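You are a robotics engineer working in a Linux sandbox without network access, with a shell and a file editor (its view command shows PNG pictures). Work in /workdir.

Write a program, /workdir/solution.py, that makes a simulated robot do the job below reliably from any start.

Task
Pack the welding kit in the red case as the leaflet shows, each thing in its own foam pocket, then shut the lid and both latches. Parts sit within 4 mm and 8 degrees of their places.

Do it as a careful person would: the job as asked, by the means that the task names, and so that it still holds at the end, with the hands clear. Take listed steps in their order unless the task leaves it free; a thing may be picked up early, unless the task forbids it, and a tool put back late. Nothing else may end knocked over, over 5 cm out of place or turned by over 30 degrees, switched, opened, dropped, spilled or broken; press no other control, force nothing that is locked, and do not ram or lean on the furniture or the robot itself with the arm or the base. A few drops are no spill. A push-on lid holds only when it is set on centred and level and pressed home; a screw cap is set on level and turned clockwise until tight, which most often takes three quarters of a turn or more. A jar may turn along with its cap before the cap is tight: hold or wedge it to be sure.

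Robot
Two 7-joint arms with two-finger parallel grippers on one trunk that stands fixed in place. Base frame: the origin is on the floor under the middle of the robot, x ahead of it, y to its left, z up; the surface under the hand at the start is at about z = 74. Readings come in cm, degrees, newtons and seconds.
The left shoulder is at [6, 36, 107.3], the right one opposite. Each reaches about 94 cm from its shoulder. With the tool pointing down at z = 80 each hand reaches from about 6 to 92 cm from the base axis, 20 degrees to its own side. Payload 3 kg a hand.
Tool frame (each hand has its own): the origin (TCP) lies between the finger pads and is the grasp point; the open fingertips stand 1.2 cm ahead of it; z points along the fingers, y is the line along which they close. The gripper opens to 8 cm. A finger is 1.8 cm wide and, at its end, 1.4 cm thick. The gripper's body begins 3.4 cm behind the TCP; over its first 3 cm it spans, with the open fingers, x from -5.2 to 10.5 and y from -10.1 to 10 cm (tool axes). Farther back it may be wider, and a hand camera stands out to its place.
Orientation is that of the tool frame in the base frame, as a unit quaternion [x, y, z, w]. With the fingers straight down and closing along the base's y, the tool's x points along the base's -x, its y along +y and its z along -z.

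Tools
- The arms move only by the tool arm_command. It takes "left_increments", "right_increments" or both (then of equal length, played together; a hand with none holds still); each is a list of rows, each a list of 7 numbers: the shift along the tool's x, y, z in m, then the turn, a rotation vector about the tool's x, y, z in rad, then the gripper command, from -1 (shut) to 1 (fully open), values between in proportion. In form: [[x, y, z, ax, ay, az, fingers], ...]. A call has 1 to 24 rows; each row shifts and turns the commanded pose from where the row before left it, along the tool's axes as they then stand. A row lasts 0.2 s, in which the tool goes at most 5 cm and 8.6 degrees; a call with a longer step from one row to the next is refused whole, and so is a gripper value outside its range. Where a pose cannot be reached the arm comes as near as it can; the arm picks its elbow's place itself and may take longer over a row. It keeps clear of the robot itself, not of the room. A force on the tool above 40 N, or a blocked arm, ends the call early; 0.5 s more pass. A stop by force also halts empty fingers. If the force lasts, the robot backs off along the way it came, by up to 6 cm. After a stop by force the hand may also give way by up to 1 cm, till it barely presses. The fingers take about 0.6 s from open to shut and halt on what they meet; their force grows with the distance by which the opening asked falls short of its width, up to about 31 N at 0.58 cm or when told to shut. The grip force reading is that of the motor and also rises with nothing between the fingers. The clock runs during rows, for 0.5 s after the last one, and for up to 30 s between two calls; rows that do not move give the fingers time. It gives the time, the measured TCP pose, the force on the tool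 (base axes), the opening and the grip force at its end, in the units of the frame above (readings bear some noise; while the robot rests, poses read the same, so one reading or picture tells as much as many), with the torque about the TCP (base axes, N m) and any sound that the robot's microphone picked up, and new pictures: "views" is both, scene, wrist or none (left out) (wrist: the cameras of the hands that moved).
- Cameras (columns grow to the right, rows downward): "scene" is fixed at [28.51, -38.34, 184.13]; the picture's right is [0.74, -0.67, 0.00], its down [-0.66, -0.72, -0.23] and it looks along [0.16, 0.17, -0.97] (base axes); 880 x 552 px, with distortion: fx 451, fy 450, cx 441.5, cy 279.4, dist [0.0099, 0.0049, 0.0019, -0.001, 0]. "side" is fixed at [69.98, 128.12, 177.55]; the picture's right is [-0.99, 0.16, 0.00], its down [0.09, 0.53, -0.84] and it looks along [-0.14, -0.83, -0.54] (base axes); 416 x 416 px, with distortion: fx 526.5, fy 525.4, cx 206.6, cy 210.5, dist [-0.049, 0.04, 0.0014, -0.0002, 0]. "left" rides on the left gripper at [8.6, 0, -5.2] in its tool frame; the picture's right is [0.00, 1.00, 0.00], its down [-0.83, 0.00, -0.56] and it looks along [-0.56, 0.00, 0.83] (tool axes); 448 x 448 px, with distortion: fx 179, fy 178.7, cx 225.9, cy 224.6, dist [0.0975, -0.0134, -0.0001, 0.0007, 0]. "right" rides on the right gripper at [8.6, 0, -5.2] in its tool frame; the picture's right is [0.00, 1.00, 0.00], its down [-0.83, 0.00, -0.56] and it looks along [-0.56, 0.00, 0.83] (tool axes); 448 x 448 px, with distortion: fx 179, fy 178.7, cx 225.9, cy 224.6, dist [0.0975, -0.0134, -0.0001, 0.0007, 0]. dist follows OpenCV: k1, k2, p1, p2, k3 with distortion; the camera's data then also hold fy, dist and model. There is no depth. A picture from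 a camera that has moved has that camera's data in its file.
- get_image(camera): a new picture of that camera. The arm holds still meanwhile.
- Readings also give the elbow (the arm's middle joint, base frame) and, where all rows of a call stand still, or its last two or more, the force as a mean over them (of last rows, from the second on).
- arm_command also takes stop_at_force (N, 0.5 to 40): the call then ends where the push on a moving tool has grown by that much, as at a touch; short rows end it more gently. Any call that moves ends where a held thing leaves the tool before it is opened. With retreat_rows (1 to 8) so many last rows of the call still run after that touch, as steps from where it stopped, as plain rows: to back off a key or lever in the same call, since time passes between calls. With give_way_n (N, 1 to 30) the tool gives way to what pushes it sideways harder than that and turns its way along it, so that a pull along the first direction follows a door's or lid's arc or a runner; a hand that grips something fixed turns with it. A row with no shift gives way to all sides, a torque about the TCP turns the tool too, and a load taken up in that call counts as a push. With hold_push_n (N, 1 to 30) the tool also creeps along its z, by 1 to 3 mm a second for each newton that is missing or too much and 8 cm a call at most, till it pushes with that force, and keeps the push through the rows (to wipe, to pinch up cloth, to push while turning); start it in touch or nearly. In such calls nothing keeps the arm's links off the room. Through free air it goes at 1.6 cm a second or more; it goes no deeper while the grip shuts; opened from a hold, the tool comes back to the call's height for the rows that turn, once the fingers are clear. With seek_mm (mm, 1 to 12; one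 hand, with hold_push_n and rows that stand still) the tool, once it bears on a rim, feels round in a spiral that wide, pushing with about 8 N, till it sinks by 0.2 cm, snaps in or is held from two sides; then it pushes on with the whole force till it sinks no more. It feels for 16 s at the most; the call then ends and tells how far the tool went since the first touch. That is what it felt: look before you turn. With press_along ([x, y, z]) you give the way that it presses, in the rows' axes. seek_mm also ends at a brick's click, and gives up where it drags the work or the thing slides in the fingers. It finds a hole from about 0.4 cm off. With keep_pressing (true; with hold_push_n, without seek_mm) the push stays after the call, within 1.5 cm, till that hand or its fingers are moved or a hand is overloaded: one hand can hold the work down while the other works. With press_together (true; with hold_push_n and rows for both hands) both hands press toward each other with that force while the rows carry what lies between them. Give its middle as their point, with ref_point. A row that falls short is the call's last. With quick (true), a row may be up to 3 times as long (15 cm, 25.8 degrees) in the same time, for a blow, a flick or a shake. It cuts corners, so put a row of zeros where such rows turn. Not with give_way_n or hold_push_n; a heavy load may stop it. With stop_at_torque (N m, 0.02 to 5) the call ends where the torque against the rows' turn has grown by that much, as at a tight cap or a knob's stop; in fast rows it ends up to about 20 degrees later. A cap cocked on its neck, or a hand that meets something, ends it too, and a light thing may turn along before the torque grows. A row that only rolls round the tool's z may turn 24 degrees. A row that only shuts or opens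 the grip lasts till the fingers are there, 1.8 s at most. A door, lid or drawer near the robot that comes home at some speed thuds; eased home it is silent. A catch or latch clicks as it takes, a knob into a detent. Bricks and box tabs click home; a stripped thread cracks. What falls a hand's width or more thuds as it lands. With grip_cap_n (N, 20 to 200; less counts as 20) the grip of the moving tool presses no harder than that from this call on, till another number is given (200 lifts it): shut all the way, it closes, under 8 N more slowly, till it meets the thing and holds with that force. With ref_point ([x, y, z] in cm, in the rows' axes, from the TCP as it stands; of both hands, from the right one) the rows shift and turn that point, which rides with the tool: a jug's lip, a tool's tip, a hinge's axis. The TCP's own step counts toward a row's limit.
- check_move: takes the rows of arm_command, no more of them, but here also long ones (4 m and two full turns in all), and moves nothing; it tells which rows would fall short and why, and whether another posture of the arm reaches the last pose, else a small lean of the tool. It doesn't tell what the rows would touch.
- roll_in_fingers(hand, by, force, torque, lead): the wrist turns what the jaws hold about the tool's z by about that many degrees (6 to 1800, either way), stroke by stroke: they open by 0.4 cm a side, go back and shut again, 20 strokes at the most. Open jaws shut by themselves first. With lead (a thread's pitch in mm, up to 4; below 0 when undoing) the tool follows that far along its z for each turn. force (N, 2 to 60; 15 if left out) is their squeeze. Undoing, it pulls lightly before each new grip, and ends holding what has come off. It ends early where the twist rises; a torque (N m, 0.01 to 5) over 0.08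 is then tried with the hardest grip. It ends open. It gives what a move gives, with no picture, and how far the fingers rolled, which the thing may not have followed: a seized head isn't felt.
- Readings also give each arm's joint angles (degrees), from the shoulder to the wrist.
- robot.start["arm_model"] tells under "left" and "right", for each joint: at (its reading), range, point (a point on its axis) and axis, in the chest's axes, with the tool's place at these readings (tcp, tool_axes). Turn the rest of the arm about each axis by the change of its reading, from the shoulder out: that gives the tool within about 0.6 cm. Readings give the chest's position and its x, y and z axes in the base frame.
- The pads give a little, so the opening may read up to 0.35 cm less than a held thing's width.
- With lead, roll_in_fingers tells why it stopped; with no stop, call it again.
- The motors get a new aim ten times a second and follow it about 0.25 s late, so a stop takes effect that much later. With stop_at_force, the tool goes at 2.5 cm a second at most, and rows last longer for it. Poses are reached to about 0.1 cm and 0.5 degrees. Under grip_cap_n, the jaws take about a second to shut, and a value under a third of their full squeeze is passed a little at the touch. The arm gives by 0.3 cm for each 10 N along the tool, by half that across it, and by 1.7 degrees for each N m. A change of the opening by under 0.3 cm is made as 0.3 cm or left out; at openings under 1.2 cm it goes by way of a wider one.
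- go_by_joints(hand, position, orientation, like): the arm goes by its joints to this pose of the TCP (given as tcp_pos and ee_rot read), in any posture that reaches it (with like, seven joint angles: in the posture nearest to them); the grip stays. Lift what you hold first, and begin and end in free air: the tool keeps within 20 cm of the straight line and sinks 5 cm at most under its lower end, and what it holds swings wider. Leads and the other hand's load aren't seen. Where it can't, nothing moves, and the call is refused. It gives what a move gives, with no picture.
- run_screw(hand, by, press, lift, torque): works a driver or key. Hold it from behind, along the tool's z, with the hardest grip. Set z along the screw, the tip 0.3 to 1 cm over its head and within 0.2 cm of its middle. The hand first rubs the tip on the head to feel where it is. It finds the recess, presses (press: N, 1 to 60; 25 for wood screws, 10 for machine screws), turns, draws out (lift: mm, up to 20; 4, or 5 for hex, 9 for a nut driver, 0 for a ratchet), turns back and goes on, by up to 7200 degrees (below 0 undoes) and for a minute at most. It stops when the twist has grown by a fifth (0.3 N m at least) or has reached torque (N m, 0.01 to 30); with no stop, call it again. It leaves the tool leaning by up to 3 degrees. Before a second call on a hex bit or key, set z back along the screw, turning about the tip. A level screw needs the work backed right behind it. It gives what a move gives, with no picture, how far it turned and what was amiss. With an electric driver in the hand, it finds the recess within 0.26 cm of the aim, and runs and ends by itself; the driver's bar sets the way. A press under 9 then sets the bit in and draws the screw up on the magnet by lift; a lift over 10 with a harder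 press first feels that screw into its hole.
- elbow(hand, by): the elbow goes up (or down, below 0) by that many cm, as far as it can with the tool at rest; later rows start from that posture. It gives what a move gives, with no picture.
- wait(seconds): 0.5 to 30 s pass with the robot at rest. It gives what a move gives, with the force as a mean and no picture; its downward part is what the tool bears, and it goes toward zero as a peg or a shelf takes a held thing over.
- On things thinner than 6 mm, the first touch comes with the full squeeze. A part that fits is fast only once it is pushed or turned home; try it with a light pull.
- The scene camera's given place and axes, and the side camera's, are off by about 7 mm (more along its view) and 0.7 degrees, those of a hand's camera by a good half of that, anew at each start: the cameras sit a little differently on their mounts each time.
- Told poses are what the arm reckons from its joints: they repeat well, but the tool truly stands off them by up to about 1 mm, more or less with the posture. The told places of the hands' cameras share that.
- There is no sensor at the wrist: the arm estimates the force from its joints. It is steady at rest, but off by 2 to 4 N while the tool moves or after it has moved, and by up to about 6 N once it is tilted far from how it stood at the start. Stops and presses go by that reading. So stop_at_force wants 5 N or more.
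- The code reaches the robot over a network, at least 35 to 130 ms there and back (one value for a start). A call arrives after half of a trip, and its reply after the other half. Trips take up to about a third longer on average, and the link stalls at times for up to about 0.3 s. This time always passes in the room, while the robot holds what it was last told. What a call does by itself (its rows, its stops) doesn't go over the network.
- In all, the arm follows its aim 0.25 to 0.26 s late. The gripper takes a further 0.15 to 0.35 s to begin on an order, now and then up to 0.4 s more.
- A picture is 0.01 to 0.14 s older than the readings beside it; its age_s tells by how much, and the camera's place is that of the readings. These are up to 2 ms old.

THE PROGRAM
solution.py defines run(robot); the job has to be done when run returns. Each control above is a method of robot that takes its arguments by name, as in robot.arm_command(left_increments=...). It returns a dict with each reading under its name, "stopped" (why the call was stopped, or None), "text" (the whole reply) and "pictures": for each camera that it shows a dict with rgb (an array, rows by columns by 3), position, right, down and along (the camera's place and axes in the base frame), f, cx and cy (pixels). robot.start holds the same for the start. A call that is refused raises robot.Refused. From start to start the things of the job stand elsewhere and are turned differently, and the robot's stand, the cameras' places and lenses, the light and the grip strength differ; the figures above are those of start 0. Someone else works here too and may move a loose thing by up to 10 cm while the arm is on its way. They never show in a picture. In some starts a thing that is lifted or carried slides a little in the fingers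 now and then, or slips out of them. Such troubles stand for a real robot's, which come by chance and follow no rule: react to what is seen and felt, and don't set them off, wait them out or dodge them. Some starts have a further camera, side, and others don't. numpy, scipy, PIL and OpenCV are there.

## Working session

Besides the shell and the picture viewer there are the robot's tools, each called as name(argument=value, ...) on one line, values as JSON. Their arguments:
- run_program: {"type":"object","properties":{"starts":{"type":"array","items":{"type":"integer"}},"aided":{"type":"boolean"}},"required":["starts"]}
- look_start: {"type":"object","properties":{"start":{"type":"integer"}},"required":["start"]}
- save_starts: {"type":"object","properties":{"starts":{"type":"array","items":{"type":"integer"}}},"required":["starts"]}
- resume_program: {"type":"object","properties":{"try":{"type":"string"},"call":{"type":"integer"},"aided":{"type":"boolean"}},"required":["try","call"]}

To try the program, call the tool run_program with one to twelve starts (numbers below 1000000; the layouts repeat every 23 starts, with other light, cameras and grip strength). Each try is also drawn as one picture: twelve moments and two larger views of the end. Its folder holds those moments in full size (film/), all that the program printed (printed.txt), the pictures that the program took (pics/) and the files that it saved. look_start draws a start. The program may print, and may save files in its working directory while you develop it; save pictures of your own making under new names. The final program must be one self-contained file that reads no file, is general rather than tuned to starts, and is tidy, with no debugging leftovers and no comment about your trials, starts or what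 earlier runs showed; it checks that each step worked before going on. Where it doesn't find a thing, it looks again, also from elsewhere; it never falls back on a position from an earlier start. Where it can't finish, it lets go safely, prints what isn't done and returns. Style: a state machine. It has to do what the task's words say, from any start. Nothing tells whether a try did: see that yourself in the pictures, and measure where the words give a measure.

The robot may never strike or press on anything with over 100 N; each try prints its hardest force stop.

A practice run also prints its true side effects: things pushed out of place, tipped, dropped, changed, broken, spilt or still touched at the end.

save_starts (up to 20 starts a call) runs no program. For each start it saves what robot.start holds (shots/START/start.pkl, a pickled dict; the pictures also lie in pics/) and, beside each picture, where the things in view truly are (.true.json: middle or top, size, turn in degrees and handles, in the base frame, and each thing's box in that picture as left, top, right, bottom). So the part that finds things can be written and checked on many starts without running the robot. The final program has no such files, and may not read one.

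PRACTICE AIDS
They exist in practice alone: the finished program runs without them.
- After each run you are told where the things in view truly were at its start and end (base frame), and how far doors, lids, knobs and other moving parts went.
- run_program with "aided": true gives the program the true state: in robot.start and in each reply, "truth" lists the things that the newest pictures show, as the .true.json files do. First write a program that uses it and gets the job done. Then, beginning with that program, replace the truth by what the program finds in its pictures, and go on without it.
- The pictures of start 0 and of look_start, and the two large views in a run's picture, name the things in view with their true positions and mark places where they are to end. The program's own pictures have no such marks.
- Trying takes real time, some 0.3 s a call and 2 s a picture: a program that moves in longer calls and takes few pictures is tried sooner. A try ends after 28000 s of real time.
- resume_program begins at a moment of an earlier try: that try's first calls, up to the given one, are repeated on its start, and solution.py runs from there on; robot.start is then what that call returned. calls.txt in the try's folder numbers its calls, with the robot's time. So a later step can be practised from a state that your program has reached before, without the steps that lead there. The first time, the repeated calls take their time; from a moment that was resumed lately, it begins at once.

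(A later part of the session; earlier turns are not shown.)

```bash
cd /workdir; cat src/e_plan.py
```

```text
# ---------------------------------------------------------------------------- what is known

@dataclass(eq=False)
class Part:
    """A thing that lies loose, and the views in which it was last seen from near by."""
    kind: Kind
    pose: np.ndarray
    views: tuple = ()

    @property
    def solids(self):
        return moved(self.pose, self.kind.solids)


class Scene:
    """The case with its lid, the furniture round it, and the things that are loose or packed."""

    def __init__(self, case):
        self.case = self.bench = case
        self.lid = LID_OPEN
        self.loose = []
        self.packed = {}

    def fixtures(self, lid=None, flaps=FLAPS):
        lid = lid_frame(self.lid if lid is None else lid)
        return moved(self.bench, [BENCH] + FURNITURE) + moved(self.case, [FOAM] + TRAY + moved(lid, LID + flaps))

    def things(self, without=None):
        return ([solid for part in self.loose if part is not without for solid in part.solids]
                + [solid for pocket, pose in self.packed.items() for solid in moved(self.case @ pose, pocket.kind.solids)])

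    def empty_pockets(self):
        return [pocket for pocket in POCKETS if pocket not in self.packed]

    def missing(self, kind):
        """How many parts of a kind are neither packed nor found."""
        wanted = sum(pocket.kind is kind for pocket in self.empty_pockets()) if kind.pockets else 1
        return wanted - sum(part.kind is kind for part in self.loose)

    def fit_case(self, views, reaches, arm=None, solids=()):
        """Fits the case's frame to the mouths of the empty pockets."""
        edges = joined([pocket.edges for pocket in self.empty_pockets()])
        doubt = (1, 1, 0.003, 0.02, 0.02, 2) if arm else (1, 1, 0.08, 0.08, 0.08, 2)
        return fit(views, lambda eye: edges, level(self.case, FOAM_TOP), doubt, reaches,
                   moved(self.case, TRAY) + self.things() + list(solids), arm=arm)

    def fit_part(self, views, part, reaches=(6, 4, 2.5, 1.5, 1.5)):
        doubt = (0.5, 0.5, 0.05 if len(views) > 1 else 0.01, 0.05, 0.05, 8)
        near = [view for view in views if np.linalg.norm(view.eye - part.pose[:3, 3]) < 30 + part.kind.radius]
        reaches = (12, 9, *reaches) if part.kind is WELDER else reaches
        return fit(near, part.kind.edges, part.pose, doubt, reaches, self.fixtures()[1:] + self.things(part))

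    def detect(self, views):
        """Looks in the views for the things that are missing, the plainest first."""
        solids = moved(self.bench, FURNITURE) + moved(self.case, TRAY + moved(lid_frame(self.lid), LID))
        tops = {}
        for group in ([WELDER], [BLOCK], [TAPE], [FOOT], [KEY], [MARKER], [COUPLER], CUPS + NOSES, [BOLT]):
            wanted, finds = sum(self.missing(kind) for kind in group), []
            if not wanted:
                continue
            focus = group[0].focus
            top = tops[focus] = tops.get(focus) or TopView(views, self.bench, focus, solids)
            low = top.points[top.seen] * (1, 1, 0) + (0, 0, BENCH_HEIGHT + 1.5)
            free = top.seen.copy()
            free[top.seen] = distance(moved(self.case, [FOAM]) + self.things(), low) > 0.8
            for kind in group:
                for pose in top.guesses(kind, np.eye(4), free, 3 + wanted * (3 if kind is BOLT else 1)):
                    found = self.fit_part(views, Part(kind, pose), (5, 3, 1.5))
                    finds.append((found.agreement * found.count / (found.count + 20), Part(kind, found.pose)))
            settled = []
            for score, part in sorted(finds, key=lambda find: -find[0]):
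                if score > 0.45 and all(apart(part.pose, other.pose)[0] > part.kind.radius for other in settled):
                    settled.append(part)
                    if self.missing(part.kind) > 0:
                        self.loose.append(part)


# ---------------------------------------------------------------------------- planning

@dataclass
class Grasp:
    """The tool's frame in a part's. With a skew, the closing fingers turn the part into line."""
    pose: np.ndarray
    width: float
    cost: float
    skew: float = 0.0

    def on(self, pose):
        at = pose @ self.pose
        return frame(carry(at, (0, 0, 0.7)), (0, 0, self.skew)) @ shift(*-carry(at, (0, 0, 0.7))) @ at

    @property
    def span(self):
        skew = np.radians(abs(self.skew))
        return self.width / np.cos(skew) + 1.8 * np.tan(skew)


@dataclass
class LidHold:
    """An arm holds the lid by a latch, with a tilt that changes from open to low."""
    arm: Arm
    latch: float
    tilts: tuple
    low: float

    def pose(self, case, angle):
        at = carry(lid_frame(angle), (-16.2, self.latch, 2.55))
        return case @ tool(at) @ spin(y=np.interp(angle, (self.low, LID_OPEN), self.tilts))

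    def arc(self, case, start, end, step=2.5):
        return [self.pose(case, angle) for angle in np.linspace(start, end, int(abs(end - start) / step) + 2)]


@dataclass
class Pick:
    arm: Arm
    part: Part
    grasp: Grasp
    opening: float
    hold: LidHold = None


def grasps(kind, tilts, skews=(0,)):
    result = []
    for grip, tilt, skew in itertools.product(kind.grips, tilts, skews):
        rise = 0.5 * np.cos(np.radians(tilt)) + 0.9 * abs(np.sin(np.radians(tilt)))
        cost = 0.08 * abs(tilt) + 0.08 * abs(skew) + 0.4 * np.hypot(*grip.at[:2])
        result += [Grasp(tool(np.add(grip.at, (0, 0, rise)), yaw) @ spin(y=tilt) @ shift(z=-0.7), grip.width, cost, skew)
                   for yaw in grip.yaws if kind.repeat or not skew]
    return result


def way_out(pose):
    """The poses by which the tool leaves a grasp on the bench: a little up, then back along itself."""
    lifted = shift(z=1.0) @ pose
    return [lifted, lifted @ shift(z=4.2 / pose[2, 2])]


class Planner:
    """Finds routes, viewpoints, grasps and resting places that the arms can take without touching."""

    TILTS = ((0,), (-8, 8), (-15, 15), (-22, 22), (-28, 28, 34), (40, 46))
    PLACE_HOVER = 4.3

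    def __init__(self, scene, arms):
        self.scene, self.arms = scene, arms
        self.chance = np.random.default_rng(0)
        self.whim = 0.0

    def other(self, arm):
        return self.arms[arm is self.arms[0]]

    def jitter(self, count):
        """Random costs, so that a step that has failed is planned differently."""
        return self.whim * self.chance.random(count)

    def obstacles(self, arm, hold=None, without=None):
        """What is in an arm's way while the other one is parked or holds the lid."""
        other = self.other(arm)
        pose = hold.pose(self.scene.case, hold.low) if hold else other.parking
        return self.scene.fixtures(hold.low if hold else LID_OPEN) + self.scene.things(without) + other.solids(pose)

    def route(self, arm, goal):
        """The poses and postures through which the arm can swing to the goal."""
        blanket = box(-21.6, 47.6, -45.7, 150, -FOAM_HEIGHT, 1.3).moved(self.scene.bench)
        solids = self.scene.fixtures() + self.scene.things() + self.other(arm).solids() + [blanket]
        ends, opening = [arm.aim, goal], max(arm.opening, arm.width)
        nodes = ends + [end @ shift(z=-back) for end in ends for back in (7, 15)]
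        for end, facing, up, back in itertools.product(ends, ends, (4, 10, 20), (0, 14)):
            nodes.append(shift(*(end[:3, 3] - facing[:3, 3] + (-back, 0, up))) @ facing)
        for _ in range(3):
            path = self.search(arm, np.array(nodes), solids, opening)
            if path:
                return path
            for end, facing in self.chance.integers(2, size=(30, 2)):
                at = ends[end][:3, 3] + self.chance.uniform((-30, -25, -5), (10, 25, 30))
                nodes.append(frame(at - ends[facing][:3, 3]) @ turned(ends[facing], self.chance.normal(0, (10, 10, 40))))
        raise Setback(f"the {arm.side} arm has no clear way")

    @staticmethod
    def search(arm, nodes, solids, opening):
        """The cheapest clear path from the first node to the second; legs are checked as they are needed."""
        angles, usable = arm.postures(nodes)
        angles[0] = arm.angles
        rooms = arm.room_in(angles, solids, opening, arm.load)
        usable = np.r_[True, usable[1], (usable & (rooms > 0.5))[2:]]
        turns = np.abs(angles[:, None] - angles) @ (1, 1, 1, 1, 0.4, 0.4, 0.25)
        lengths = np.linalg.norm(nodes[:, None, :3, 3] - nodes[:, :3, 3], axis=-1)
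        costs, clear = (4 + lengths + 0.1 * turns) * usable * usable[:, None], set()
        for _ in range(60):
            before = dijkstra(costs, indices=1, return_predecessors=True)[1]
            if before[0] < 0:
                return None
            path = [0]
            while path[-1] != 1:
                path.append(before[path[-1]])
            for a, b in zip(path, path[1:]):
                if (a, b) not in clear:
                    leg = np.linspace(angles[a], angles[b], 3 + int(max(turns[a, b] / 3, lengths[a, b] / 1.5)))
                    if arm.room_in(leg, solids, opening, arm.load).min() < min(1.0, rooms[a], rooms[b]) - 0.2:
                        costs[a, b] = costs[b, a] = 0
                        break
                    clear.add((a, b))
            else:
                stops = []
                for a, b in zip(path, path[1:]):
                    leg = np.linspace(angles[a], angles[b], 2 + int(max(turns[a, b] / 90, lengths[a, b] / 35)))[1:]
                    stops += zip([*arm.chain(leg)[2][:-1], nodes[b]], leg)
                return stops
        return None

    def viewpoint(self, arms, target, far, hold=None, facing=None, oblique=0.0):
        """An arm and a pose from which its camera sees a point from about so far and so oblique."""
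        poses, costs = [], []
        for yaw, tilt, up, scale in itertools.product(range(0, 360, 30), (0, 20, -20), (0, 17, 34), (1, 1.35)):
            pose = tool((0, 0, 0), yaw) @ spin(y=tilt)
            way = (pose @ spin(y=up - CAMERA_SLANT))[:3, 2]
            poses.append(shift(*(target - way * far * scale - pose[:3, :3] @ CAMERA_AT)) @ pose)
            costs.append(abs(CAMERA_SLANT - up - tilt - oblique) + 0.6 * abs(tilt) + 0.2 * up + 60 * (scale - 1))
        best = (np.inf, None, None)
        for arm in arms:
            solids = self.obstacles(arm, hold)
            totals = (np.array(costs) + 10 * self.jitter(len(costs)) + 0.3 * np.linalg.norm(target - arm.shoulder)
                      + [0.15 * apart(pose, arm.aim if facing is None else facing)[1] for pose in poses])
            for batch in np.array_split(np.argsort(totals), 6):
                rooms = arm.room([poses[k] for k in batch], solids, FULL_OPENING)
                good = [k for k, room in zip(batch, rooms) if room > 1.2 and poses[k][2, 3] > BENCH_HEIGHT + 6
                        and not hidden(solids, carry(poses[k], CAMERA_AT), target[None] + (0, 0, 1), 0, 0.75).any()]
                if good:
                    best = min(best, (totals[good[0]], arm, poses[good[0]]), key=lambda option: option[0])
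                    break
        if best[1] is None:
            raise Setback("no camera gets a view of that place")
        return best[1:]

    def insertions(self, arm, options, pocket):
        """For each grasp: the cost of packing with it, and the part's frame in the pocket's as it is let go."""
        kind, solids = pocket.kind, self.obstacles(arm)
        turns = [spin(z=yaw) for yaw in np.arange(0, 360, kind.repeat or 15)]
        seats = np.array([[self.scene.case @ pocket.pose @ turn @ grasp.pose for turn in turns] for grasp in options])
        opening = max(grasp.width for grasp in options) + 0.5
        costs, heights = np.full(seats.shape[:2], np.inf), np.zeros(seats.shape[:2])
        untried = arm.room(shift(z=kind.depth + self.PLACE_HOVER) @ seats.reshape(-1, 4, 4), solids,
                           opening).reshape(costs.shape) > 0.4
        for height in np.arange(0, kind.depth, 0.1):
            if untried.any():
                rooms = arm.room(shift(z=height) @ seats[untried], solids, opening, enough=0.3)
                costs[untried] = np.where(rooms > 0.08, 4 * height + 5 * (0.3 - rooms), np.inf)
                heights[untried] = height
                untried &= np.isinf(costs)
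        costs += self.jitter(costs.shape) + [[0.004 * apart(seat, tool(seat[:3, 3]))[1] for seat in row] for row in seats]
        return [(row.min(), shift(z=height[row.argmin()]) @ turns[row.argmin()]) for row, height in zip(costs, heights)]

    def pickups(self, arm, options, pose, solids):
        """For each grasp: the cost of taking a part at a pose with it, and how wide to open for that."""
        at = np.array([grasp.on(pose) for grasp in options])
        spans = np.array([grasp.span for grasp in options])
        costs, openings = np.full(len(at), np.inf), np.zeros(len(at))
        for span, play in itertools.product(np.unique(spans), (1.2, 0.6)):
            chosen, opening = np.flatnonzero((spans == span) & np.isinf(costs)), span + play
            if len(chosen) and opening <= FULL_OPENING:
                rooms = arm.room(at[chosen], solids, opening, enough=0.4)
                chosen, rooms = chosen[rooms > 0.1], rooms[rooms > 0.1]
                for k, room in zip(chosen, rooms):
                    costs[k], openings[k] = options[k].cost + 4 * (0.4 - room) + (1.2 - play) * 2, opening
                if len(chosen):
                    ways = np.array([[(lifted + hover) / 2, hover] for lifted, hover in map(way_out, at[chosen])])
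                    blocked = arm.room(ways.reshape(-1, 4, 4), solids, opening).reshape(-1, 2) < (0.15, 0.4)
                    costs[chosen[blocked.any(1)]] = np.inf
        costs += [0.004 * apart(p, tool(p[:3, 3]))[1] + 0.04 * np.linalg.norm(p[:3, 3] - arm.shoulder) for p in at]
        return costs + self.jitter(len(at)), openings

    def picks(self, part, pocket, options, holds):
        """The ways to pick a part, as (cost of the pick, cost of packing it at once, the pick)."""
        result = []
        for hold in holds:
            for arm in [self.other(hold.arm)] if hold else self.arms:
                costs, openings = self.pickups(arm, options, part.pose, self.obstacles(arm, hold, part))
                good = np.flatnonzero(np.isfinite(costs))
                if len(good):
                    result += [(costs[k], cost, Pick(arm, part, options[k], openings[k], hold)) for k, (cost, _)
                               in zip(good, self.insertions(arm, [options[k] for k in good], pocket))]
        return result

    def pick(self, part, pocket, held=None):
        """The best way to pick a part: with the lid open if that can be, and so that it can go straight in."""
        tiers = [grasps(part.kind, tilts) for tilts in self.TILTS]
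        skewed = grasps(part.kind, sum(self.TILTS, ()), (-55, -40, -20, 20, 40, 55))
        for lowered, groups in ((False, tiers), (True, tiers), (False, [skewed]), (True, [skewed])):
            holds = ([held] if held else []) + self.lid_holds() if lowered else [None]
            found = []
            for options in filter(None, groups):
                found += self.picks(part, pocket, options, holds)
                direct = [way for way in found if np.isfinite(way[1])]
                if direct:
                    return min(direct, key=lambda way: way[0] + way[1] - 3 * (way[2].hold is held))[2]
            for _, _, pick in sorted(found, key=lambda way: way[0])[:4]:
                load = Load(part.kind, inverse(pick.grasp.pose), pick.grasp.width)
                if self.resting_place(pick.arm, load, pocket, part.pose, pick.hold, part) is not None:
                    return pick
        return None

    def resting_place(self, arm, load, pocket, near, hold=None, without=None):
        """A frame on the bench at which the load can be set down, to be packed from there."""
        scene, kind = self.scene, load.kind
        options = grasps(kind, (0, -10, 10) if kind.repeat else (0,))
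        packing = {hand: [grasp for grasp, (cost, _) in zip(options, self.insertions(hand, options, pocket))
                          if np.isfinite(cost)] for hand in self.arms}
        if not any(packing.values()):
            return None
        spots = plane_points(scene.bench, np.arange(-18, 25, 2.0), np.arange(-42, 48, 2.0), -FOAM_HEIGHT).reshape(-1, 3)
        things = scene.fixtures(LID_OPEN)[1:] + scene.things(without)
        spots = spots[distance(things, spots + (0, 0, 1.5)) > 3]
        turns = np.array([spin(z=yaw) for yaw in range(0, 360, 15 if kind.repeat else 45)])
        poses = (np.array([frame(spot) for spot in spots])[:, None] @ turns).reshape(-1, 4, 4)
        edge = box(-40, -21.6, -60, 150, -5, 5).moved(scene.bench)
        rooms = clearance(things + [edge], poses, cloud(kind.solids, 1.5), 4)
        costs = 0.04 * np.linalg.norm((poses - near)[:, :3, 3], axis=1) - rooms + self.jitter(len(poses))
        poses = poses[np.argsort(costs)][np.sort(costs) < np.inf][rooms[np.argsort(costs)] > 1.0]
        held = Grasp(inverse(load.pose), load.width, 0)
        for batch in np.array_split(poses[:1200], 12):
            batch = batch[arm.room(batch @ held.pose, self.obstacles(arm, hold, without), load.width + 1.2) > 0.1] \
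                if len(batch) else batch
            for pose in batch[::len(batch) // 6 + 1]:
                if (np.isfinite(self.pickups(arm, [held], pose, self.obstacles(arm, hold, without))[0][0])
                        and any(np.isfinite(self.pickups(hand, choice, pose, self.obstacles(hand, None, without))[0]).any()
                                for hand, choice in packing.items() if choice)):
                    return pose
        return None

    def lid_holds(self, lows=(12, 20, 30)):
        """For each arm that can, its best way of taking the lid down to one of these angles."""
        scene, holds = self.scene, []
        for arm in self.arms:
            choices = itertools.product(lows, LATCHES, (0, -15, 15, 30), (-10, -25, -40, -55))
            for low, latch, *tilts in sorted(choices, key=lambda c: (
                    2 * c[0] - 1.5 * c[1] * np.sign(arm.shoulder[1]) + 0.4 * abs(c[2]) + 0.2 * abs(c[3]))):
                hold, angles = LidHold(arm, latch, tuple(tilts), low), np.linspace(low, LID_OPEN, 6)
                poses = [hold.pose(scene.case, angle) for angle in angles]
                if arm.postures(poses + [poses[-1] @ shift(z=-4)])[1].all() and all(
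                        arm.room([pose], scene.fixtures(angle, []) + scene.things(), 5)[0] > 0.3
                        for pose, angle in zip(poses, angles)):
                    holds.append(hold)
                    break
        return holds
```

```bash
cd /workdir; cat src/f_job.py dev/debug.py dev/k3.py build.sh; cat runs/016_start12/debug.txt; cat runs/016_start8/debug.txt
```

```text
# ---------------------------------------------------------------------------- the job

class State(Enum):
    FIND_CASE = auto()
    CALIBRATE = auto()
    SURVEY = auto()
    CHOOSE = auto()
    SEARCH = auto()
    INSPECT = auto()
    PICK = auto()
    CARRY = auto()
    SET_DOWN = auto()
    INSERT = auto()
    CHECK = auto()
    SHUT = auto()
    LATCH = auto()
    RECOVER = auto()
    DONE = auto()


class Job:
    """The state machine. Each state is the method of its name, which gives the next state."""

    SURVEY_POINTS = [(-17, -34), (-2, -33), (14, -33), (29, -35), (-18, -14), (-18, 6),
                     (-17, 27), (-16, 45), (-1, 46), (0, 28), (14, 28), (16, 43), (31, 37)]
    CORRIDOR_POINTS = [(24, -16), (24, 0), (24, 16)]

    def __init__(self, robot):
        self.robot = robot
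        self.arms = [Arm(robot, "right"), Arm(robot, "left")]
        self.scene = self.planner = None
        self.hold = self.plan = None
        self.searches = 0
        self.setbacks = 0

    def run(self):
        state = State.FIND_CASE
        while state is not State.DONE:
            note(self, state)
            try:
                state = getattr(self, state.name.lower())()
            except (Setback, self.robot.Refused) as setback:
                print(f"{state.name}: {setback}")
                state = State.RECOVER

    @property
    def pocket(self):
        return self.scene.empty_pockets()[0]

    # Moves and looks that several states share

    def go(self, arm, goal):
        """Takes an arm to a pose by a clear way. The other one is parked unless it holds the lid."""
        other = self.planner.other(arm)
        if not (self.hold and self.hold.arm is other):
            self.park(other)
        for pose, angles in self.planner.route(arm, goal):
            arm.swing(pose, angles)

    def park(self, arm):
        if apart(arm.aim, arm.parking)[0] > 1:
            for pose, angles in self.planner.route(arm, arm.parking):
                arm.swing(pose, angles)

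    def free_arms(self):
        return [arm for arm in self.arms if not (self.hold and self.hold.arm is arm)]

    def look_at(self, arms, target, far, **wishes):
        arm, pose = self.planner.viewpoint(arms, target, far, self.hold, **wishes)
        self.go(arm, pose)
        return arm.look()

    def scan(self, points, far=21, **wishes):
        """Views of points on the bench, as many as can be had."""
        views = []
        for point in points:
            try:
                views.append(self.look_at(self.free_arms(), carry(self.scene.bench, (*point, -FOAM_HEIGHT)),
                                          far, **wishes))
            except Setback as setback:
                print(f"no look at {point}: {setback}")
        return views

    def update_case(self, view, solids=()):
        for reaches in ((3, 2, 1.5, 1.5), (9, 6, 4, 3, 2, 1.5)):
            found = self.scene.fit_case([view], reaches, solids=solids)
            note(self, "case", found, self.scene.case)
            if found.agreement > 0.6 and found.count > 25:
                self.scene.case = found.pose
                return
        raise Setback("the foam does not show where it was")

    def take_lid(self, hold):
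        """Pinches a latch of the open lid by its edges and swings the lid down."""
        arm, scene = hold.arm, self.scene
        self.update_case(self.look_at([arm], carry(scene.case, (-3, hold.latch / 2, 0)), 18))
        pinch = hold.pose(scene.case, LID_OPEN)
        arm.grip(5.5)
        self.go(arm, pinch @ shift(z=-4))
        arm.move(pinch, stop_at_force=10)
        arm.grip(0, 20)
        self.hold = hold
        if abs(arm.width - 3.0) > 0.4:
            raise Setback("the fingers missed the latch")
        self.swing_lid(hold.low)

    def swing_lid(self, angle):
        self.hold.arm.move(*self.hold.arc(self.scene.case, self.scene.lid, angle), step=1.5)
        self.scene.lid = angle

    def leave_lid(self):
        arm = self.hold.arm
        arm.grip(5.5)
        self.hold = None
        arm.move(arm.aim @ shift(z=-5))

    def set_lid(self, hold):
        """Has the lid held low in the given way, or stand open."""
        if self.hold and self.hold != hold:
            self.park(self.planner.other(self.hold.arm))
            self.swing_lid(LID_OPEN - 1)
            self.leave_lid()
            self.scene.lid = LID_OPEN
        if hold and not self.hold:
            self.take_lid(hold)

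    def refit_load(self, arm, view, doubt, reaches):
        found = fit([view], arm.load.kind.edges, arm.pose @ arm.load.pose, doubt, reaches, axes=arm.pose)
        note(self, "load", found, arm.pose @ arm.load.pose, arm.load.kind, arm.pose)
        return replace(found, pose=inverse(arm.pose) @ found.pose)

    # The states

    def find_case(self):
        for arm in self.arms:
            arm.move(shift(z=max(0.0, 122 - arm.aim[2, 3])) @ arm.aim, arm.parking, step=4)
        arm = self.arms[0]
        for at in ((40, -18, 120), (48, -28, 122), (36, -5, 118)):
            arm.move(tool(at) @ spin(y=10), step=4)
            view = arm.look()
            self.scene = Scene(spot_case(view)[0])
            found = self.scene.fit_case([view], (5, 4, 3, 2, 1.5))
            note(self, "spot", found, self.scene.case)
            if found.agreement > 0.6:
                self.scene = Scene(level(found.pose, FOAM_TOP))
                self.planner = Planner(self.scene, self.arms)
                return State.CALIBRATE
        raise Setback("the case is not in sight")

    def calibrate(self):
        """Learns from the foam's pockets how each hand's camera sits on its mount."""
        for arm, y in zip(self.arms, (-4, 3)):
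            views = []
            for far, yaw, oblique in ((30, 0, 10), (21, 80, 10), (16, 0, 34), (15, 0, 0), (20, -80, 10), (15, -80, 34)):
                views.append(self.look_at([arm], carry(self.scene.case, (-3, y, 0)), far,
                                          facing=tool((0, 0, 0), yaw), oblique=oblique))
                found = self.scene.fit_case(views, (8, 6, 4, 3, 2, 1.5), arm)
                note(self, "calibrate", found, self.scene.case)
                self.scene.case = found.pose
            if found.agreement < 0.7:
                raise Setback(f"the {arm.side} camera's pictures do not agree")
        self.scene.bench = level(self.scene.case, FOAM_TOP)
        return State.SURVEY

    def survey(self):
        self.scene.detect(self.scan(self.SURVEY_POINTS))
        return State.CHOOSE

    def choose(self):
        scene = self.scene
        if not scene.empty_pockets():
            return State.SHUT
        parts = sorted((part for part in scene.loose if part.kind is self.pocket.kind),
                       key=lambda part: (not part.views, part.pose[0, 3] > scene.case[0, 3] + 12))
        for part in parts:
            self.plan = self.planner.pick(part, self.pocket, self.hold)
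            if self.plan:
                self.set_lid(self.plan.hold)
                return State.PICK if part.views else State.INSPECT
        if scene.missing(self.pocket.kind):
            return State.SEARCH
        raise Setback(f"the {self.pocket.kind.name} cannot be reached")

    def search(self):
        self.searches += 1
        if self.searches > 2:
            return State.DONE
        for hold in self.planner.lid_holds():
            self.set_lid(hold)
            self.scene.detect(self.scan(self.CORRIDOR_POINTS, 20, oblique=15))
            if not self.scene.missing(self.pocket.kind):
                break
        return State.CHOOSE

    def inspect(self):
        """Looks at the chosen part from above, to see that it is there and is what it seemed."""
        arm, part = self.plan.arm, self.plan.part
        view = self.look_at([arm], carry(part.pose, (*part.kind.grips[0].at[:2], part.kind.height / 2)),
                            10 + 0.8 * part.kind.radius, facing=self.plan.grasp.on(part.pose))
        found = self.scene.fit_part([view], part, (9, 6, 4, 2.5, 1.5))
        note(self, "inspect", found, part.pose, part.kind)
        if found.agreement < 0.4:
            self.scene.loose.remove(part)
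            self.scene.detect([view])
            return State.CHOOSE
        strayed = apart(found.pose, part.pose)[0] > 0.3
        part.pose, part.views = found.pose, (view,)
        return State.CHOOSE if strayed else State.PICK

    def pick(self):
        arm, part, grasp = self.plan.arm, self.plan.part, self.plan.grasp
        if abs(arm.opening - self.plan.opening) > 0.1:
            arm.grip(self.plan.opening)
        self.go(arm, way_out(grasp.on(part.pose))[1])
        views = [view for view in part.views if view.arm is arm] + [arm.look()]
        found = self.scene.fit_part(views, part, (4, 2.5, 1.5, 1.5))
        note(self, "hover", found, part.pose, part.kind)
        if not part.kind.repeat:
            found.pose[:3, :3] = part.pose[:3, :3]
        part.pose, part.views = found.pose, ()
        if self.scene.fit_part(views[-1:], part, (1.5,)).agreement < 0.35:
            return State.CHOOSE
        lifted, hover = way_out(grasp.on(part.pose))
        arm.move(hover, lifted, grasp.on(part.pose), step=0.5, stop_at_force=8)
        in_tool = inverse(arm.pose) @ grasp.on(part.pose) @ inverse(grasp.pose)
        arm.grip(0)
        if not -0.45 < arm.width - grasp.width < 0.25:
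            raise Setback(f"the fingers closed to {arm.width} cm on the {part.kind.name}")
        self.scene.loose.remove(part)
        arm.load = Load(part.kind, shift(y=-(in_tool @ grasp.pose)[1, 3]) @ in_tool, arm.width)
        turn = 2.0 if part.kind.repeat else 0.1
        arm.load.pose = self.refit_load(arm, arm.look(), (0.02, 0.1, 0.05, 0.3, 0.1, turn), (5, 3, 2, 1.5)).pose
        arm.move(*way_out(arm.aim), step=1)
        return State.CARRY

    def carry(self):
        arm = self.plan.arm
        grasp = Grasp(inverse(arm.load.pose), arm.load.width, 0)
        cost, self.seat = self.planner.insertions(arm, [grasp], self.pocket)[0]
        return State.INSERT if np.isfinite(cost) else State.SET_DOWN

    def set_down(self):
        """Puts the part on a free spot of the bench, from which it can be packed."""
        arm, load = self.plan.arm, self.plan.arm.load
        spot = self.planner.resting_place(arm, load, self.pocket, arm.pose, self.hold)
        if spot is None:
            raise Setback(f"there is no place to set the {load.kind.name} down")
        at = spot @ inverse(load.pose)
        lifted, hover = way_out(at)
        self.go(arm, hover)
        arm.move(lifted, shift(z=0.4) @ at, step=1)
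        arm.travel(shift(z=-0.15) @ at, step=0.07, stop_at_force=5)
        self.scene.loose.append(Part(load.kind, spot))
        arm.grip(load.width + 0.8)
        arm.load = None
        arm.move(lifted, hover, step=1)
        return State.CHOOSE

    def insert(self):
        arm, scene, pocket = self.plan.arm, self.scene, self.pocket
        load, depth = arm.load, pocket.kind.depth
        self.set_lid(None)

        def over(height, aside=(0, 0)):
            return shift(*aside, height - self.seat[2, 3]) @ scene.case @ pocket.pose @ self.seat @ inverse(load.pose)

        self.go(arm, over(depth + Planner.PLACE_HOVER))
        view = arm.look()
        self.refit_load(arm, view, (0.1, 0.1, 0.1, 1, 1, 1), (5, 3, 2, 1.5))
        self.update_case(view, moved(arm.pose @ load.pose, load.kind.solids))
        arm.move(over(depth + Planner.PLACE_HOVER), over(depth + 0.25), step=1, stop_at_force=10)
        note(self, "mouth", arm, over(depth + 0.25))
        arm.look()
        low = self.seat[2, 3]
        stopped = arm.travel(over(low - (0.3 if low == 0 else 0)), step=0.1, stop_at_force=6)
        note(self, "down", arm, over(0), stopped)
        if arm.pose[2, 3] - over(low)[2, 3] > 0.4:
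            raise Setback(f"the {pocket.kind.name} does not go in")
        arm.grip(load.width + 0.6)
        arm.load = None
        arm.move(shift(z=depth + Planner.PLACE_HOVER - low) @ arm.aim, step=1)
        return State.CHECK

    def check(self):
        arm, scene, pocket = self.plan.arm, self.scene, self.pocket
        seat = pocket.pose @ spin(z=heading(self.seat))
        view = arm.look()
        found = fit([view], pocket.kind.edges, scene.case @ seat, (0.05, 0.05, 0.3, 2, 2, 1), (5, 3, 2, 1.5),
                    scene.things() + moved(scene.case, TRAY + [box(-11.3, 11.3, -18.8, 18.8, -2, -0.15)]))
        note(self, "check", found, scene.case @ seat, pocket.kind)
        scene.packed[pocket] = seat
        return State.CHOOSE

    def shut(self):
        return State.DONE

    def recover(self):
        return State.DONE


def run(robot):
    Job(robot).run()


# ---- development only: notes and logs
import pickle, time, os
np.set_printoptions(suppress=True, precision=2, linewidth=170)
LOG = dict(log=[], notes=[])
import builtins
_dbg = open('debug.txt', 'w')
def print(*a, show=False):
    builtins.print(*a, file=_dbg, flush=True)
    if show: builtins.print(*a)
_look = Arm.look
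def _logged_look(self):
    v = _look(self); r = self.reply
    pic = {k: x for k, x in r['pictures'][self.side].items()}
    LOG['log'].append(dict(side=self.side, pic=pic, tool=self.pose, width=self.width, truth=r.get('truth'), time=r['time'], load=self.load and (self.load.kind.name, self.load.pose.copy())))
    return v
Arm.look = _logged_look
def _delta(a, b):
    return f"d{(a[:3,3]-b[:3,3])} r{Rotation.from_matrix(a[:3,:3]@b[:3,:3].T).as_rotvec(degrees=True).round(1)}"
def note(job, what, *a):
    t = max(arm.reply['time'] for arm in job.arms); n = len(LOG['log']) - 1
    if isinstance(what, State):
        extra = ''
        if what in (State.INSPECT, State.PICK):
            p = job.plan; g = p.grasp.on(p.part.pose)
            extra = f"{p.part.kind.name} {carry(inverse(job.scene.bench),p.part.pose[:3,3])[:2].round(1)} {p.arm.side} yaw{np.degrees(np.arctan2(-g[0,1]-g[1,0],g[1,1]-g[0,0])):.0f} slant{slant(g):.0f} skew{p.grasp.skew:.0f} open{p.opening:.1f} lid{job.scene.lid}"
        if what is State.CHOOSE and job.scene and len(job.scene.loose) != getattr(job, '_n', 0) - 1:
            extra = ' '.join(f"{p.kind.name.replace(' ','')[:9]}{tuple(carry(inverse(job.scene.bench),p.pose[:3,3])[:2].round().astype(int).tolist())+((round(heading(p.pose)),) if p.kind.repeat else ())}".replace(' ','') for p in job.scene.loose)
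        if what is State.CHOOSE: job._n = len(job.scene.loose)
        print(f"[{t:.0f}s cpu{time.process_time():.0f} call{CALLS[0]}] {what.name} {extra}")
    elif a and isinstance(a[0], Fit):
        f = a[0]; ref = a[1]
        if what == 'load': text = _delta(inverse(a[3]) @ f.pose, inverse(a[3]) @ ref)
        else: text = _delta(f.pose, ref)
        print(f"   #{n} {what} {f.agreement:.2f} n{f.count} {text}" + (f" z{f.pose[2,3]:.2f}" if what != 'load' else ''))
        LOG['notes'].append((n, what, f.pose, a[2].name if len(a) > 2 else None, job.scene.case.copy()))
    elif a and isinstance(a[0], Arm):
        print(f"   {what} {_delta(a[0].pose, a[1])} F{a[0].force} w{a[0].width} q{a[0].angles.round()} {a[2:]}")
    else:
        print('  ', what, *a)
CALLS = [0]
class Counting:
    def __init__(s, r): s.r = r
    def __getattr__(s, k):
        f = getattr(s.r, k)
        if k in ('start', 'Refused'): return f
        def call(**kw):
            CALLS[0] += 1; out = f(**kw)
            heard = [l for l in out['text'].split('\n') if 'heard' in l]
            if heard or out.get('stopped'): print(f"      call{CALLS[0]} {k}", heard, out.get('stopped'))
            return out
        return call
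def script(job): job.run()
def run(robot):
    job = Job(Counting(robot))
    try: script(job)
    finally:
        LOG.update(case=job.scene and job.scene.bench, mounts={a.side: a.mount for a in job.arms}, cameras={a.side: a.camera for a in job.arms})
        print('mounts', [(a.mount[:3,3], turn_of(a.mount)) for a in job.arms])
        pickle.dump(LOG, open('log.pkl', 'wb'))

def script(s):
    s.find_case(); s.calibrate(); R, L = s.arms; sc = s.scene
    DEPTH = [-16.2]
    LidHold.pose = lambda h, case, angle: case @ tool(carry(lid_frame(angle), (DEPTH[0], h.latch, 2.55))) @ spin(y=np.interp(angle, (h.low, LID_OPEN), h.tilts))
    def cycle(hold, squeeze, depth, back=True):
        DEPTH[0] = depth; arm = hold.arm; print('CYCLE', arm.side, hold.latch, hold.tilts, hold.low, squeeze, depth)
        s.update_case(s.look_at([arm], carry(sc.case, (-3, hold.latch / 2, 0)), 18))
        pinch = hold.pose(sc.case, LID_OPEN); arm.grip(5.5); s.go(arm, pinch @ shift(z=-4)); arm.move(pinch, stop_at_force=10)
        arm.grip(0, squeeze); s.hold = hold; arm.look(); f0 = arm.force.copy()
        for a in (80, 55, 30, hold.low) + ((30, 55, 80, 104) if back else ()):
            s.swing_lid(a); print('  ', a, 'F', arm.force - f0, 'w', arm.width, 'T', arm.reply[arm.side + '_ft_torque'])
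            if a in (hold.low, 104): arm.look(); print('   pic', len(LOG['log']) - 1)
        s.leave_lid(); sc.lid = LID_OPEN if back else 0
    for hold in s.planner.lid_holds():
        cycle(hold, 20, -16.2); cycle(hold, 200, -15.2)
    hold = s.planner.lid_holds((0,))[0]; cycle(hold, 200, -15.2, False); arm = hold.arm; arm.look()
    for latch, arm in zip(LATCHES, (L, R)):
        other = s.planner.other(arm); hinge = np.array((-12.9, latch, 3.1))
        def at(angle, extra=0, tilt=-15):
            p = hinge + carry(spin(y=-angle), (-3.5, 0, 0.15 - extra))
            return sc.case @ tool(p) @ spin(y=tilt) @ shift(0.9, 0, -FINGERTIP)
        print('LATCH', arm.side, arm.postures([at(a) for a in (0, 45, 90)]))
        arm.grip(0); s.go(arm, shift(z=5) @ at(0)); arm.look(); arm.move(at(-10)); f0 = arm.force.copy()
        for a, e in ((15, 0), (30, 0), (45, 0), (60, 0), (70, 0), (80, 0), (90, 0), (90, .3), (90, .6), (90, .9)):
            st = arm.travel(at(a, e), step=.2); print('  ', a, e, 'F', arm.force - f0, st, 'tip', carry(inverse(sc.case) @ arm.pose, (-.9, 0, 1.2)))
            if a in (30, 60, 80) or e == .6: arm.look()
            if arm.force[0] - f0[0] < -18: break
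        arm.move(shift(x=-2) @ arm.aim); arm.move(shift(z=8) @ arm.aim); arm.grip(8); arm.look(); print('   pic', len(LOG['log']) - 1)
    for y in (-11, 11):
        for yaw in (0, 90, 180):
            try: s.look_at([R, L], carry(sc.case, (-13, y, 2)), 14, facing=tool((0, 0, 0), yaw), oblique=40); print('   pic', len(LOG['log']) - 1)
            except Setback as e: print(e)
#!/bin/bash
cd /workdir && cat src/a_geometry.py src/b_models.py src/c_vision.py src/d_arm.py ${@:-src/e_job.py} > solution.py
   #0 spot 0.90 n1092 d[0.23 0.16 0.04] r[-0.   0.  -0.2] z76.22
   #1 calibrate 0.98 n1092 d[0.21 0.07 0.  ] r[-0.   0.   0.1] z76.18
   #2 calibrate 0.98 n2048 d[-0.01 -0.13 -0.  ] r[ 0.  -0.  -0.1] z76.18
   #3 calibrate 0.98 n2931 d[-0.01 -0.   -0.  ] r[ 0.  0. -0.] z76.18
   #4 calibrate 0.98 n3650 d[-0.    0.01  0.  ] r[ 0.  -0.   0.2] z76.18
   #5 calibrate 0.98 n4451 d[ 0. -0. -0.] r[ 0.  0. -0.] z76.18
   #6 calibrate 0.98 n5162 d[0. 0. 0.] r[-0. -0. -0.] z76.18
   #7 calibrate 0.98 n1080 d[ 0.28  0.46 -0.  ] r[-0.   0.  -0.1] z76.18
   #8 calibrate 0.99 n1913 d[-0.44 -0.42 -0.  ] r[ 0.   0.  -0.1] z76.18
   #9 calibrate 0.98 n2809 d[ 0.02 -0.02 -0.  ] r[ 0.  -0.   0.1] z76.18
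   #10 calibrate 0.98 n3605 d[0.03 0.02 0.  ] r[0.  0.  0.3] z76.18
   #11 calibrate 0.98 n4529 d[ 0.   -0.01  0.  ] r[-0.  0. -0.] z76.18
   #12 calibrate 0.98 n5390 d[-0. -0. -0.] r[-0. -0.  0.] z76.18
CYCLE right -11.0 (15, -10) 12 20 -16.2
   #13 case 0.99 n781 d[ 0.13  0.01 -0.01] r[ 0.1  0.1 -0.1] z76.17
   80 F [-1.1  1.9  3.8] w 2.99 T [-0.15, -0.06, 0.02]
   55 F [-1.2  1.9  2. ] w 2.99 T [0.23, 0.06, 0.13]
   30 F [ 2.4  2.7 -2.3] w 2.99 T [0.11, 0.04, 0.05]
   12 F [ 4.3  2.3 -2. ] w 2.99 T [-0.13, 0.09, -0.06]
   pic 15
   30 F [-3.3  4.8 -1.5] w 2.99 T [-0.16, 0.22, -0.05]
   55 F [-3.1  1.8 -1.5] w 2.99 T [-0.19, 0.0, 0.03]
   80 F [-3.   1.2 -2.9] w 2.99 T [-0.13, 0.03, 0.03]
   104 F [-6.6 -0.1  1.8] w 2.99 T [-0.2, 0.09, 0.1]
   pic 16
CYCLE right -11.0 (15, -10) 12 200 -15.2
   #17 case 0.99 n775 d[-0.03 -0.1   0.01] r[-0.1 -0.   0.1] z76.17
   80 F [0.6 1.1 2.3] w 2.99 T [-0.1, 0.03, 0.07]
   55 F [-1.2  1.3  2.2] w 2.99 T [0.03, 0.0, 0.01]
   30 F [ 1.3  4.4 -1.8] w 2.99 T [0.07, -0.07, -0.02]
   12 F [ 4.4  0.8 -1.9] w 2.99 T [0.12, -0.18, -0.06]
   pic 19
   30 F [ 0.9 -0.7 -5.3] w 2.99 T [0.18, 0.11, -0.07]
   55 F [ 1.3 -1.3 -7.2] w 2.97 T [0.1, 0.37, -0.21]
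   80 F [-1.6 -2.1 -8.1] w 2.99 T [-0.09, 0.38, -0.19]
   104 F [-7.6 -1.3 -0.6] w 2.99 T [0.11, -0.02, 0.42]
   pic 20
CYCLE left 11.0 (0, -10) 12 20 -16.2
   #21 case 0.99 n827 d[-0.07 -0.16 -0.03] r[-0.  -0.   0.7] z76.14
   80 F [2.6 0.1 2.4] w 2.99 T [-0.05, -0.03, -0.18]
   55 F [0.7 3.5 0.4] w 2.99 T [-0.22, -0.2, -0.04]
   30 F [ 4.7  1.3 -2.5] w 2.99 T [-0.18, -0.08, -0.03]
   12 F [ 5.2  2.  -1.9] w 2.99 T [0.06, -0.11, -0.04]
   pic 23
   30 F [-3.6  1.9 -2.7] w 2.99 T [-0.04, -0.18, -0.05]
   55 F [ 2.  -0.1 -6. ] w 2.99 T [-0.01, -0.08, -0.1]
   80 F [ 0.1  1.9 -5.8] w 2.99 T [0.15, -0.18, -0.17]
   104 F [-3.7  0.3 -3. ] w 2.99 T [0.21, -0.09, -0.04]
   pic 24
CYCLE left 11.0 (0, -10) 12 200 -15.2
   #25 case 0.98 n852 d[0.14 0.01 0.  ] r[-0.1  0.  -0.4] z76.14
   80 F [ 2.8 -0.8  3.9] w 2.99 T [-0.02, -0.23, -0.03]
   55 F [ 3.9 -1.  -3.1] w 2.99 T [-0.07, -0.11, -0.13]
   30 F [ 6.4 -3.4 -4.4] w 2.99 T [-0.11, -0.29, -0.1]
   12 F [ 7.4 -4.6 -2.9] w 2.99 T [0.14, -0.23, 0.17]
   pic 27
   30 F [ 1.6 -3.4 -5.6] w 2.97 T [-0.06, -0.08, 0.14]
   55 F [ 2.6 -1.8 -8.7] w 2.97 T [-0.06, 0.02, 0.28]
   80 F [-0.9 -3.6 -7.7] w 2.97 T [-0.11, -0.15, 0.06]
   104 F [-5.4 -2.9 -2.6] w 2.97 T [-0.05, -0.2, -0.01]
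   pic 28
CYCLE right 11.0 (0, -10) 0 200 -15.2
   #29 case 1.00 n766 d[ 0.33  0.13 -0.  ] r[ 0.1 -0.  -1.3] z76.14
   80 F [ 0.  -0.7  4.1] w 2.97 T [0.03, 0.18, 0.04]
   55 F [ 2.2 -2.3 -7.3] w 2.97 T [0.18, 0.07, 0.18]
   30 F [ 4.4 -2.7 -2.4] w 2.94 T [0.03, 0.02, 0.32]
      call134 arm_command ['heard: thud'] stopped in row 7 (right hand): the held thing left the tool; the commanded pose is now the measured one
mounts [(array([-0.18, -0.05,  0.14]), array([-0.17,  0.08, -0.04])), (array([-0.56,  0.18, -0.98]), array([-0.39,  0.14, -0.13]))]
   #0 spot 0.89 n1076 d[ 0.41 -0.13 -0.37] r[-0.1  0.   0.4] z75.81
   #1 calibrate 0.99 n1092 d[ 0.07  0.39 -0.  ] r[-0.  -0.  -0.2] z76.18
   #2 calibrate 0.99 n2063 d[-0.41  0.07 -0.  ] r[ 0.  0. -0.] z76.18
   #3 calibrate 0.98 n2967 d[ 0.1  -0.11 -0.  ] r[ 0.  -0.  -1.7] z76.18
   #4 calibrate 0.97 n3731 d[-0.07  0.11 -0.  ] r[0.  0.  1.5] z76.18
   #5 calibrate 0.98 n4531 d[-0.01  0.01 -0.  ] r[0. 0. 0.] z76.18
   #6 calibrate 0.97 n5225 d[ 0. -0.  0.] r[-0.  0. -0.] z76.18
   #7 calibrate 0.95 n1092 d[0.06 0.01 0.  ] r[-0.  -0.  -0.3] z76.18
   #8 calibrate 0.96 n1934 d[-0.   -0.04  0.  ] r[ 0. -0. -0.] z76.18
   #9 calibrate 0.96 n2768 d[-0.03  0.01  0.  ] r[ 0.   0.  -0.3] z76.18
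   #10 calibrate 0.96 n3495 d[0.08 0.06 0.  ] r[0.  0.  0.9] z76.18
   #11 calibrate 0.96 n4409 d[-0.01 -0.01  0.  ] r[ 0. -0.  0.] z76.18
   #12 calibrate 0.96 n5240 d[-0.  0.  0.] r[-0. -0.  0.] z76.18
CYCLE right -11.0 (0, -10) 12 20 -16.2
   #13 case 0.99 n849 d[-0.08 -0.03 -0.02] r[ 0.  -0.  -0.2] z76.16
   80 F [ 2.7 -0.4  1.7] w 2.99 T [0.32, 0.0, -0.16]
   55 F [0.9 3.2 0.1] w 2.99 T [-0.18, 0.02, -0.19]
   30 F [ 4.8  2.7 -3.9] w 2.99 T [0.34, -0.05, 0.02]
   12 F [ 6.1  1.9 -1.8] w 2.99 T [0.12, -0.11, -0.14]
   pic 15
   30 F [-2.3  4.3 -3.1] w 2.99 T [-0.15, 0.14, -0.24]
   55 F [ 1.5  2.2 -7.1] w 2.99 T [-0.27, 0.03, -0.4]
   80 F [-1.4 -0.1 -5.6] w 2.99 T [-0.28, 0.0, -0.43]
   104 F [-4.8 -0.4  0. ] w 2.99 T [-0.21, -0.11, -0.29]
   pic 16
CYCLE right -11.0 (0, -10) 12 200 -15.2
   #17 case 0.99 n849 d[-0.01 -0.09  0.01] r[ 0. -0. -0.] z76.17
   80 F [ 2.1 -0.9  1.8] w 2.99 T [0.08, 0.05, 0.04]
   55 F [ 0.7  1.8 -2.2] w 2.99 T [-0.04, -0.2, -0.09]
   30 F [ 6.   1.4 -3.3] w 2.98 T [0.14, -0.04, -0.14]
   12 F [ 6.5 -0.4 -4.6] w 2.98 T [0.25, -0.12, -0.11]
   pic 19
   30 F [-1.6  0.4 -6.2] w 2.98 T [-0.55, -0.15, -0.42]
   55 F [-1.9 -4.5 -8.7] w 2.97 T [0.1, -0.06, -0.37]
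   80 F [  0.7  -2.4 -13.3] w 2.99 T [0.05, 0.19, -0.75]
   104 F [-6.7 -2.  -5. ] w 2.97 T [-0.09, -0.06, -0.12]
   pic 20
CYCLE left 11.0 (0, -25) 12 20 -16.2
   #21 case 0.97 n779 d[ 0.12 -0.21  0.  ] r[-0.1  0.1  1. ] z76.17
   80 F [-1.7  0.7  2. ] w 2.99 T [0.05, 0.01, 0.15]
   55 F [-4.6  7.  -1.2] w 2.99 T [-0.61, -0.36, -0.09]
   30 F [-3.5  4.1 -3.2] w 2.99 T [-0.5, -0.23, 0.02]
   12 F [-1.7  3.2 -3.2] w 2.98 T [-0.27, -0.25, 0.1]
   pic 23
   30 F [-3.6  1.2 -3.8] w 2.99 T [0.08, -0.2, 0.25]
   55 F [-2.5  1.  -5.4] w 2.99 T [-0.21, -0.13, 0.03]
   80 F [-2.4  2.1 -4.1] w 2.99 T [-0.22, 0.12, 0.15]
   104 F [-7.9  0.6  0.5] w 2.99 T [-0.21, -0.05, -0.06]
   pic 24
CYCLE left 11.0 (0, -25) 12 200 -15.2
   #25 case 0.98 n792 d[0.07 0.05 0.02] r[ 0.  -0.  -0.1] z76.19
   80 F [0.3 2.3 2.4] w 2.99 T [-0.03, -0.23, 0.08]
   55 F [ 2.9  3.6 -5.6] w 2.99 T [-0.35, -0.12, 0.06]
   30 F [ 4.8  1.1 -5.9] w 2.97 T [-0.03, -0.24, 0.43]
   12 F [ 6.2 -1.2 -4.8] w 2.98 T [-0.06, -0.27, 0.4]
   pic 27
   30 F [ 0.1  0.1 -3.4] w 2.98 T [-0.48, -0.04, 0.28]
   55 F [ 2.7  4.  -7.6] w 2.98 T [-0.48, -0.04, 0.43]
   80 F [ 1.3  4.6 -5.9] w 2.96 T [-0.2, 0.18, 0.12]
   104 F [-3.9  2.9 -1.9] w 2.96 T [-0.3, 0.2, -0.18]
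   pic 28
CYCLE right -11.0 (0, -10) 0 200 -15.2
   #29 case 0.99 n848 d[ 0.1   0.24 -0.02] r[ 0.1 -0.1 -1.3] z76.17
   80 F [ 2.  -0.7  1.9] w 2.99 T [-0.08, 0.22, -0.39]
   55 F [ 4.9  1.7 -4.9] w 2.99 T [-0.02, 0.01, -0.11]
   30 F [ 7.5 -2.5 -5.2] w 2.96 T [-0.02, -0.06, -0.26]
      call135 arm_command ['heard: thud'] stopped in row 14 (right hand): the force on the tool passed its limit at 40 N (the readings are from after the stop); the commanded pose is now the measured one
mounts [(array([-0.  ,  0.03, -0.7 ]), array([0.21, 0.38, 0.54])), (array([-0.1 ,  0.25, -0.23]), array([ 0.22,  0.49, -0.42]))]
```

```bash
cd /workdir; ls runs/016_start12 runs/016_start12/film runs/016_start12/pics | head -80; cat tmp/mont.py; cat tmp/show.py; tail -12 runs/016_start12/calls.txt | cut -c1-300; tail -5 runs/016_start8/calls.txt | cut -c1-300
```

```text
runs/016_start12:
calls.txt
debug.txt
film
film.png
log.pkl
pics
printed.txt
solution.py

runs/016_start12/film:
00_0s.png
01_19s.png
02_36s.png
03_56s.png
04_72s.png
05_90s.png
06_107s.png
07_130s.png
08_155s.png
09_186s.png
10_221s.png
11_254s.png

runs/016_start12/pics:
000_left.json
000_left.png
000_right.json
000_right.png
000_scene.json
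000_scene.png
000_side.json
000_side.png
005_right.json
005_right.png
009_right.json
009_right.png
011_right.json
011_right.png
014_right.json
014_right.png
016_right.json
016_right.png
019_right.json
019_right.png
021_right.json
021_right.png
028_left.json
028_left.png
030_left.json
030_left.png
033_left.json
033_left.png
035_left.json
035_left.png
038_left.json
038_left.png
040_left.json
040_left.png
047_right.json
047_right.png
054_right.json
054_right.png
062_right.json
062_right.png
069_right.json
069_right.png
075_right.json
075_right.png
082_right.json
082_right.png
089_right.json
089_right.png
095_right.json
095_right.png
104_left.json
104_left.png
111_left.json
111_left.png
117_left.json
import sys,cv2,numpy as np
def mont(files,cols,out,scale=1.0,labels=None):
    ims=[cv2.imread(f) if isinstance(f,str) else f for f in files]
    ims=[cv2.resize(i,None,fx=scale,fy=scale,interpolation=cv2.INTER_CUBIC if scale>1 else cv2.INTER_AREA) for i in ims]
    h=max(i.shape[0] for i in ims); w=max(i.shape[1] for i in ims)
    rows=(len(ims)+cols-1)//cols
    M=np.zeros((rows*h,cols*w,3),np.uint8)
    for k,i in enumerate(ims):
        r,c=divmod(k,cols); M[r*h:r*h+i.shape[0],c*w:c*w+i.shape[1]]=i
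        if labels: cv2.putText(M,str(labels[k]),(c*w+4,r*h+16),0,0.5,(0,255,255),1)
    cv2.imwrite(out,M)
import sys,pickle,numpy as np,cv2,itertools
sys.path.insert(0,'/workdir'); sys.path.insert(0,'/workdir/tmp')
import solution as S
from mont import mont
def canvas(v,crop=None,sc=2,gain=125):
    H,W=v.image.shape[:2]; x0,y0,x1,y1=[int(round(t)) for t in (crop or (0,0,W,H))]
    im=np.clip(v.image*gain,0,255).astype(np.uint8)[:,:,::-1]
    im=cv2.copyMakeBorder(im,300,300,300,300,0)[y0+300:y1+300,x0+300:x1+300]
    return cv2.resize(im,None,fx=sc,fy=sc,interpolation=cv2.INTER_CUBIC),(x0,y0,sc)
def dots(cv,uv,col=(0,255,255),r=1):
    im,(x0,y0,sc)=cv
    for p in (np.reshape(uv,(-1,2))-(x0,y0)+.5)*sc-.5:
        cv2.circle(im,(int(p[0]*16),int(p[1]*16)),int(r*16),col,-1,cv2.LINE_AA,4)
def outl(cv,v,solids,step=.5,col=(0,255,255),r=.8):
    for s in solids:
        p=s.outline(v.eye,step)[0]
        if len(p):
            ok=(p-v.eye)@v.pose[:3,2]>1; dots(cv,v.project(p[ok]),col,r)
class FakeArm:
    def __init__(s,side,mount,camera): s.side=side; s.mount=mount; s.camera=camera
def load(run):
    d=pickle.load(open(f'/workdir/runs/{run}/log.pkl','rb')); arms={k:FakeArm(k,m,d.get('cameras',{}).get(k)) for k,m in d['mounts'].items()}
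    vs=[]
    for e in d['log']:
        a=arms[e['side']]; a.pose=e['tool']; a.width=e['width']
        if a.camera is None: a.camera=S.inverse(a.pose)@S.camera_frame(e['pic'])
        v=S.View(e['pic'],a); v.e=e; vs.append(v)
    return d,vs
def overlay(v,kind,pose,size=420,gain=125,pad=12,solids=()):
    e=kind.edges(S.carry(S.inverse(pose),v.eye)); P=S.carry(pose,e[0]); ok=v.sees(P,solids)
    if not ok.any(): return np.zeros((size,size,3),np.uint8)
    P=P[ok]; uv=v.project(P); f,a,c=v.edges(P,e[1][ok]@pose[:3,:3].T,e[2][ok]@pose[:3,:3].T,e[3][ok],1.5)
    m=(uv.min(0)+uv.max(0))/2; h=round(np.ptp(uv,axis=0).max()/2+pad); m=m.round(); cv=canvas(v,(m[0]-h,m[1]-h,m[0]+h,m[1]+h),size/2/h,gain)
    good=c*np.clip(2-np.abs(((f-uv)*a).sum(1))/.5,0,1)>.5
    dots(cv,uv[good],(255,255,0),1); dots(cv,uv[~good],(0,0,255),1); return cv[0][:size,:size]
123 233.2 s go_by_joints
124 233.9 s arm_command
125 235.4 s arm_command
126 236.4 s go_by_joints
127 238.2 s go_by_joints
128 240.4 s arm_command
129 242.4 s arm_command
130 243.2 s arm_command
131 246.2 s arm_command
132 249.2 s arm_command
133 252.2 s arm_command
134 254.1 s arm_command
131 249.2 s arm_command
132 252.2 s arm_command
133 255.2 s arm_command
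134 258.1 s arm_command
135 261.6 s arm_command
```

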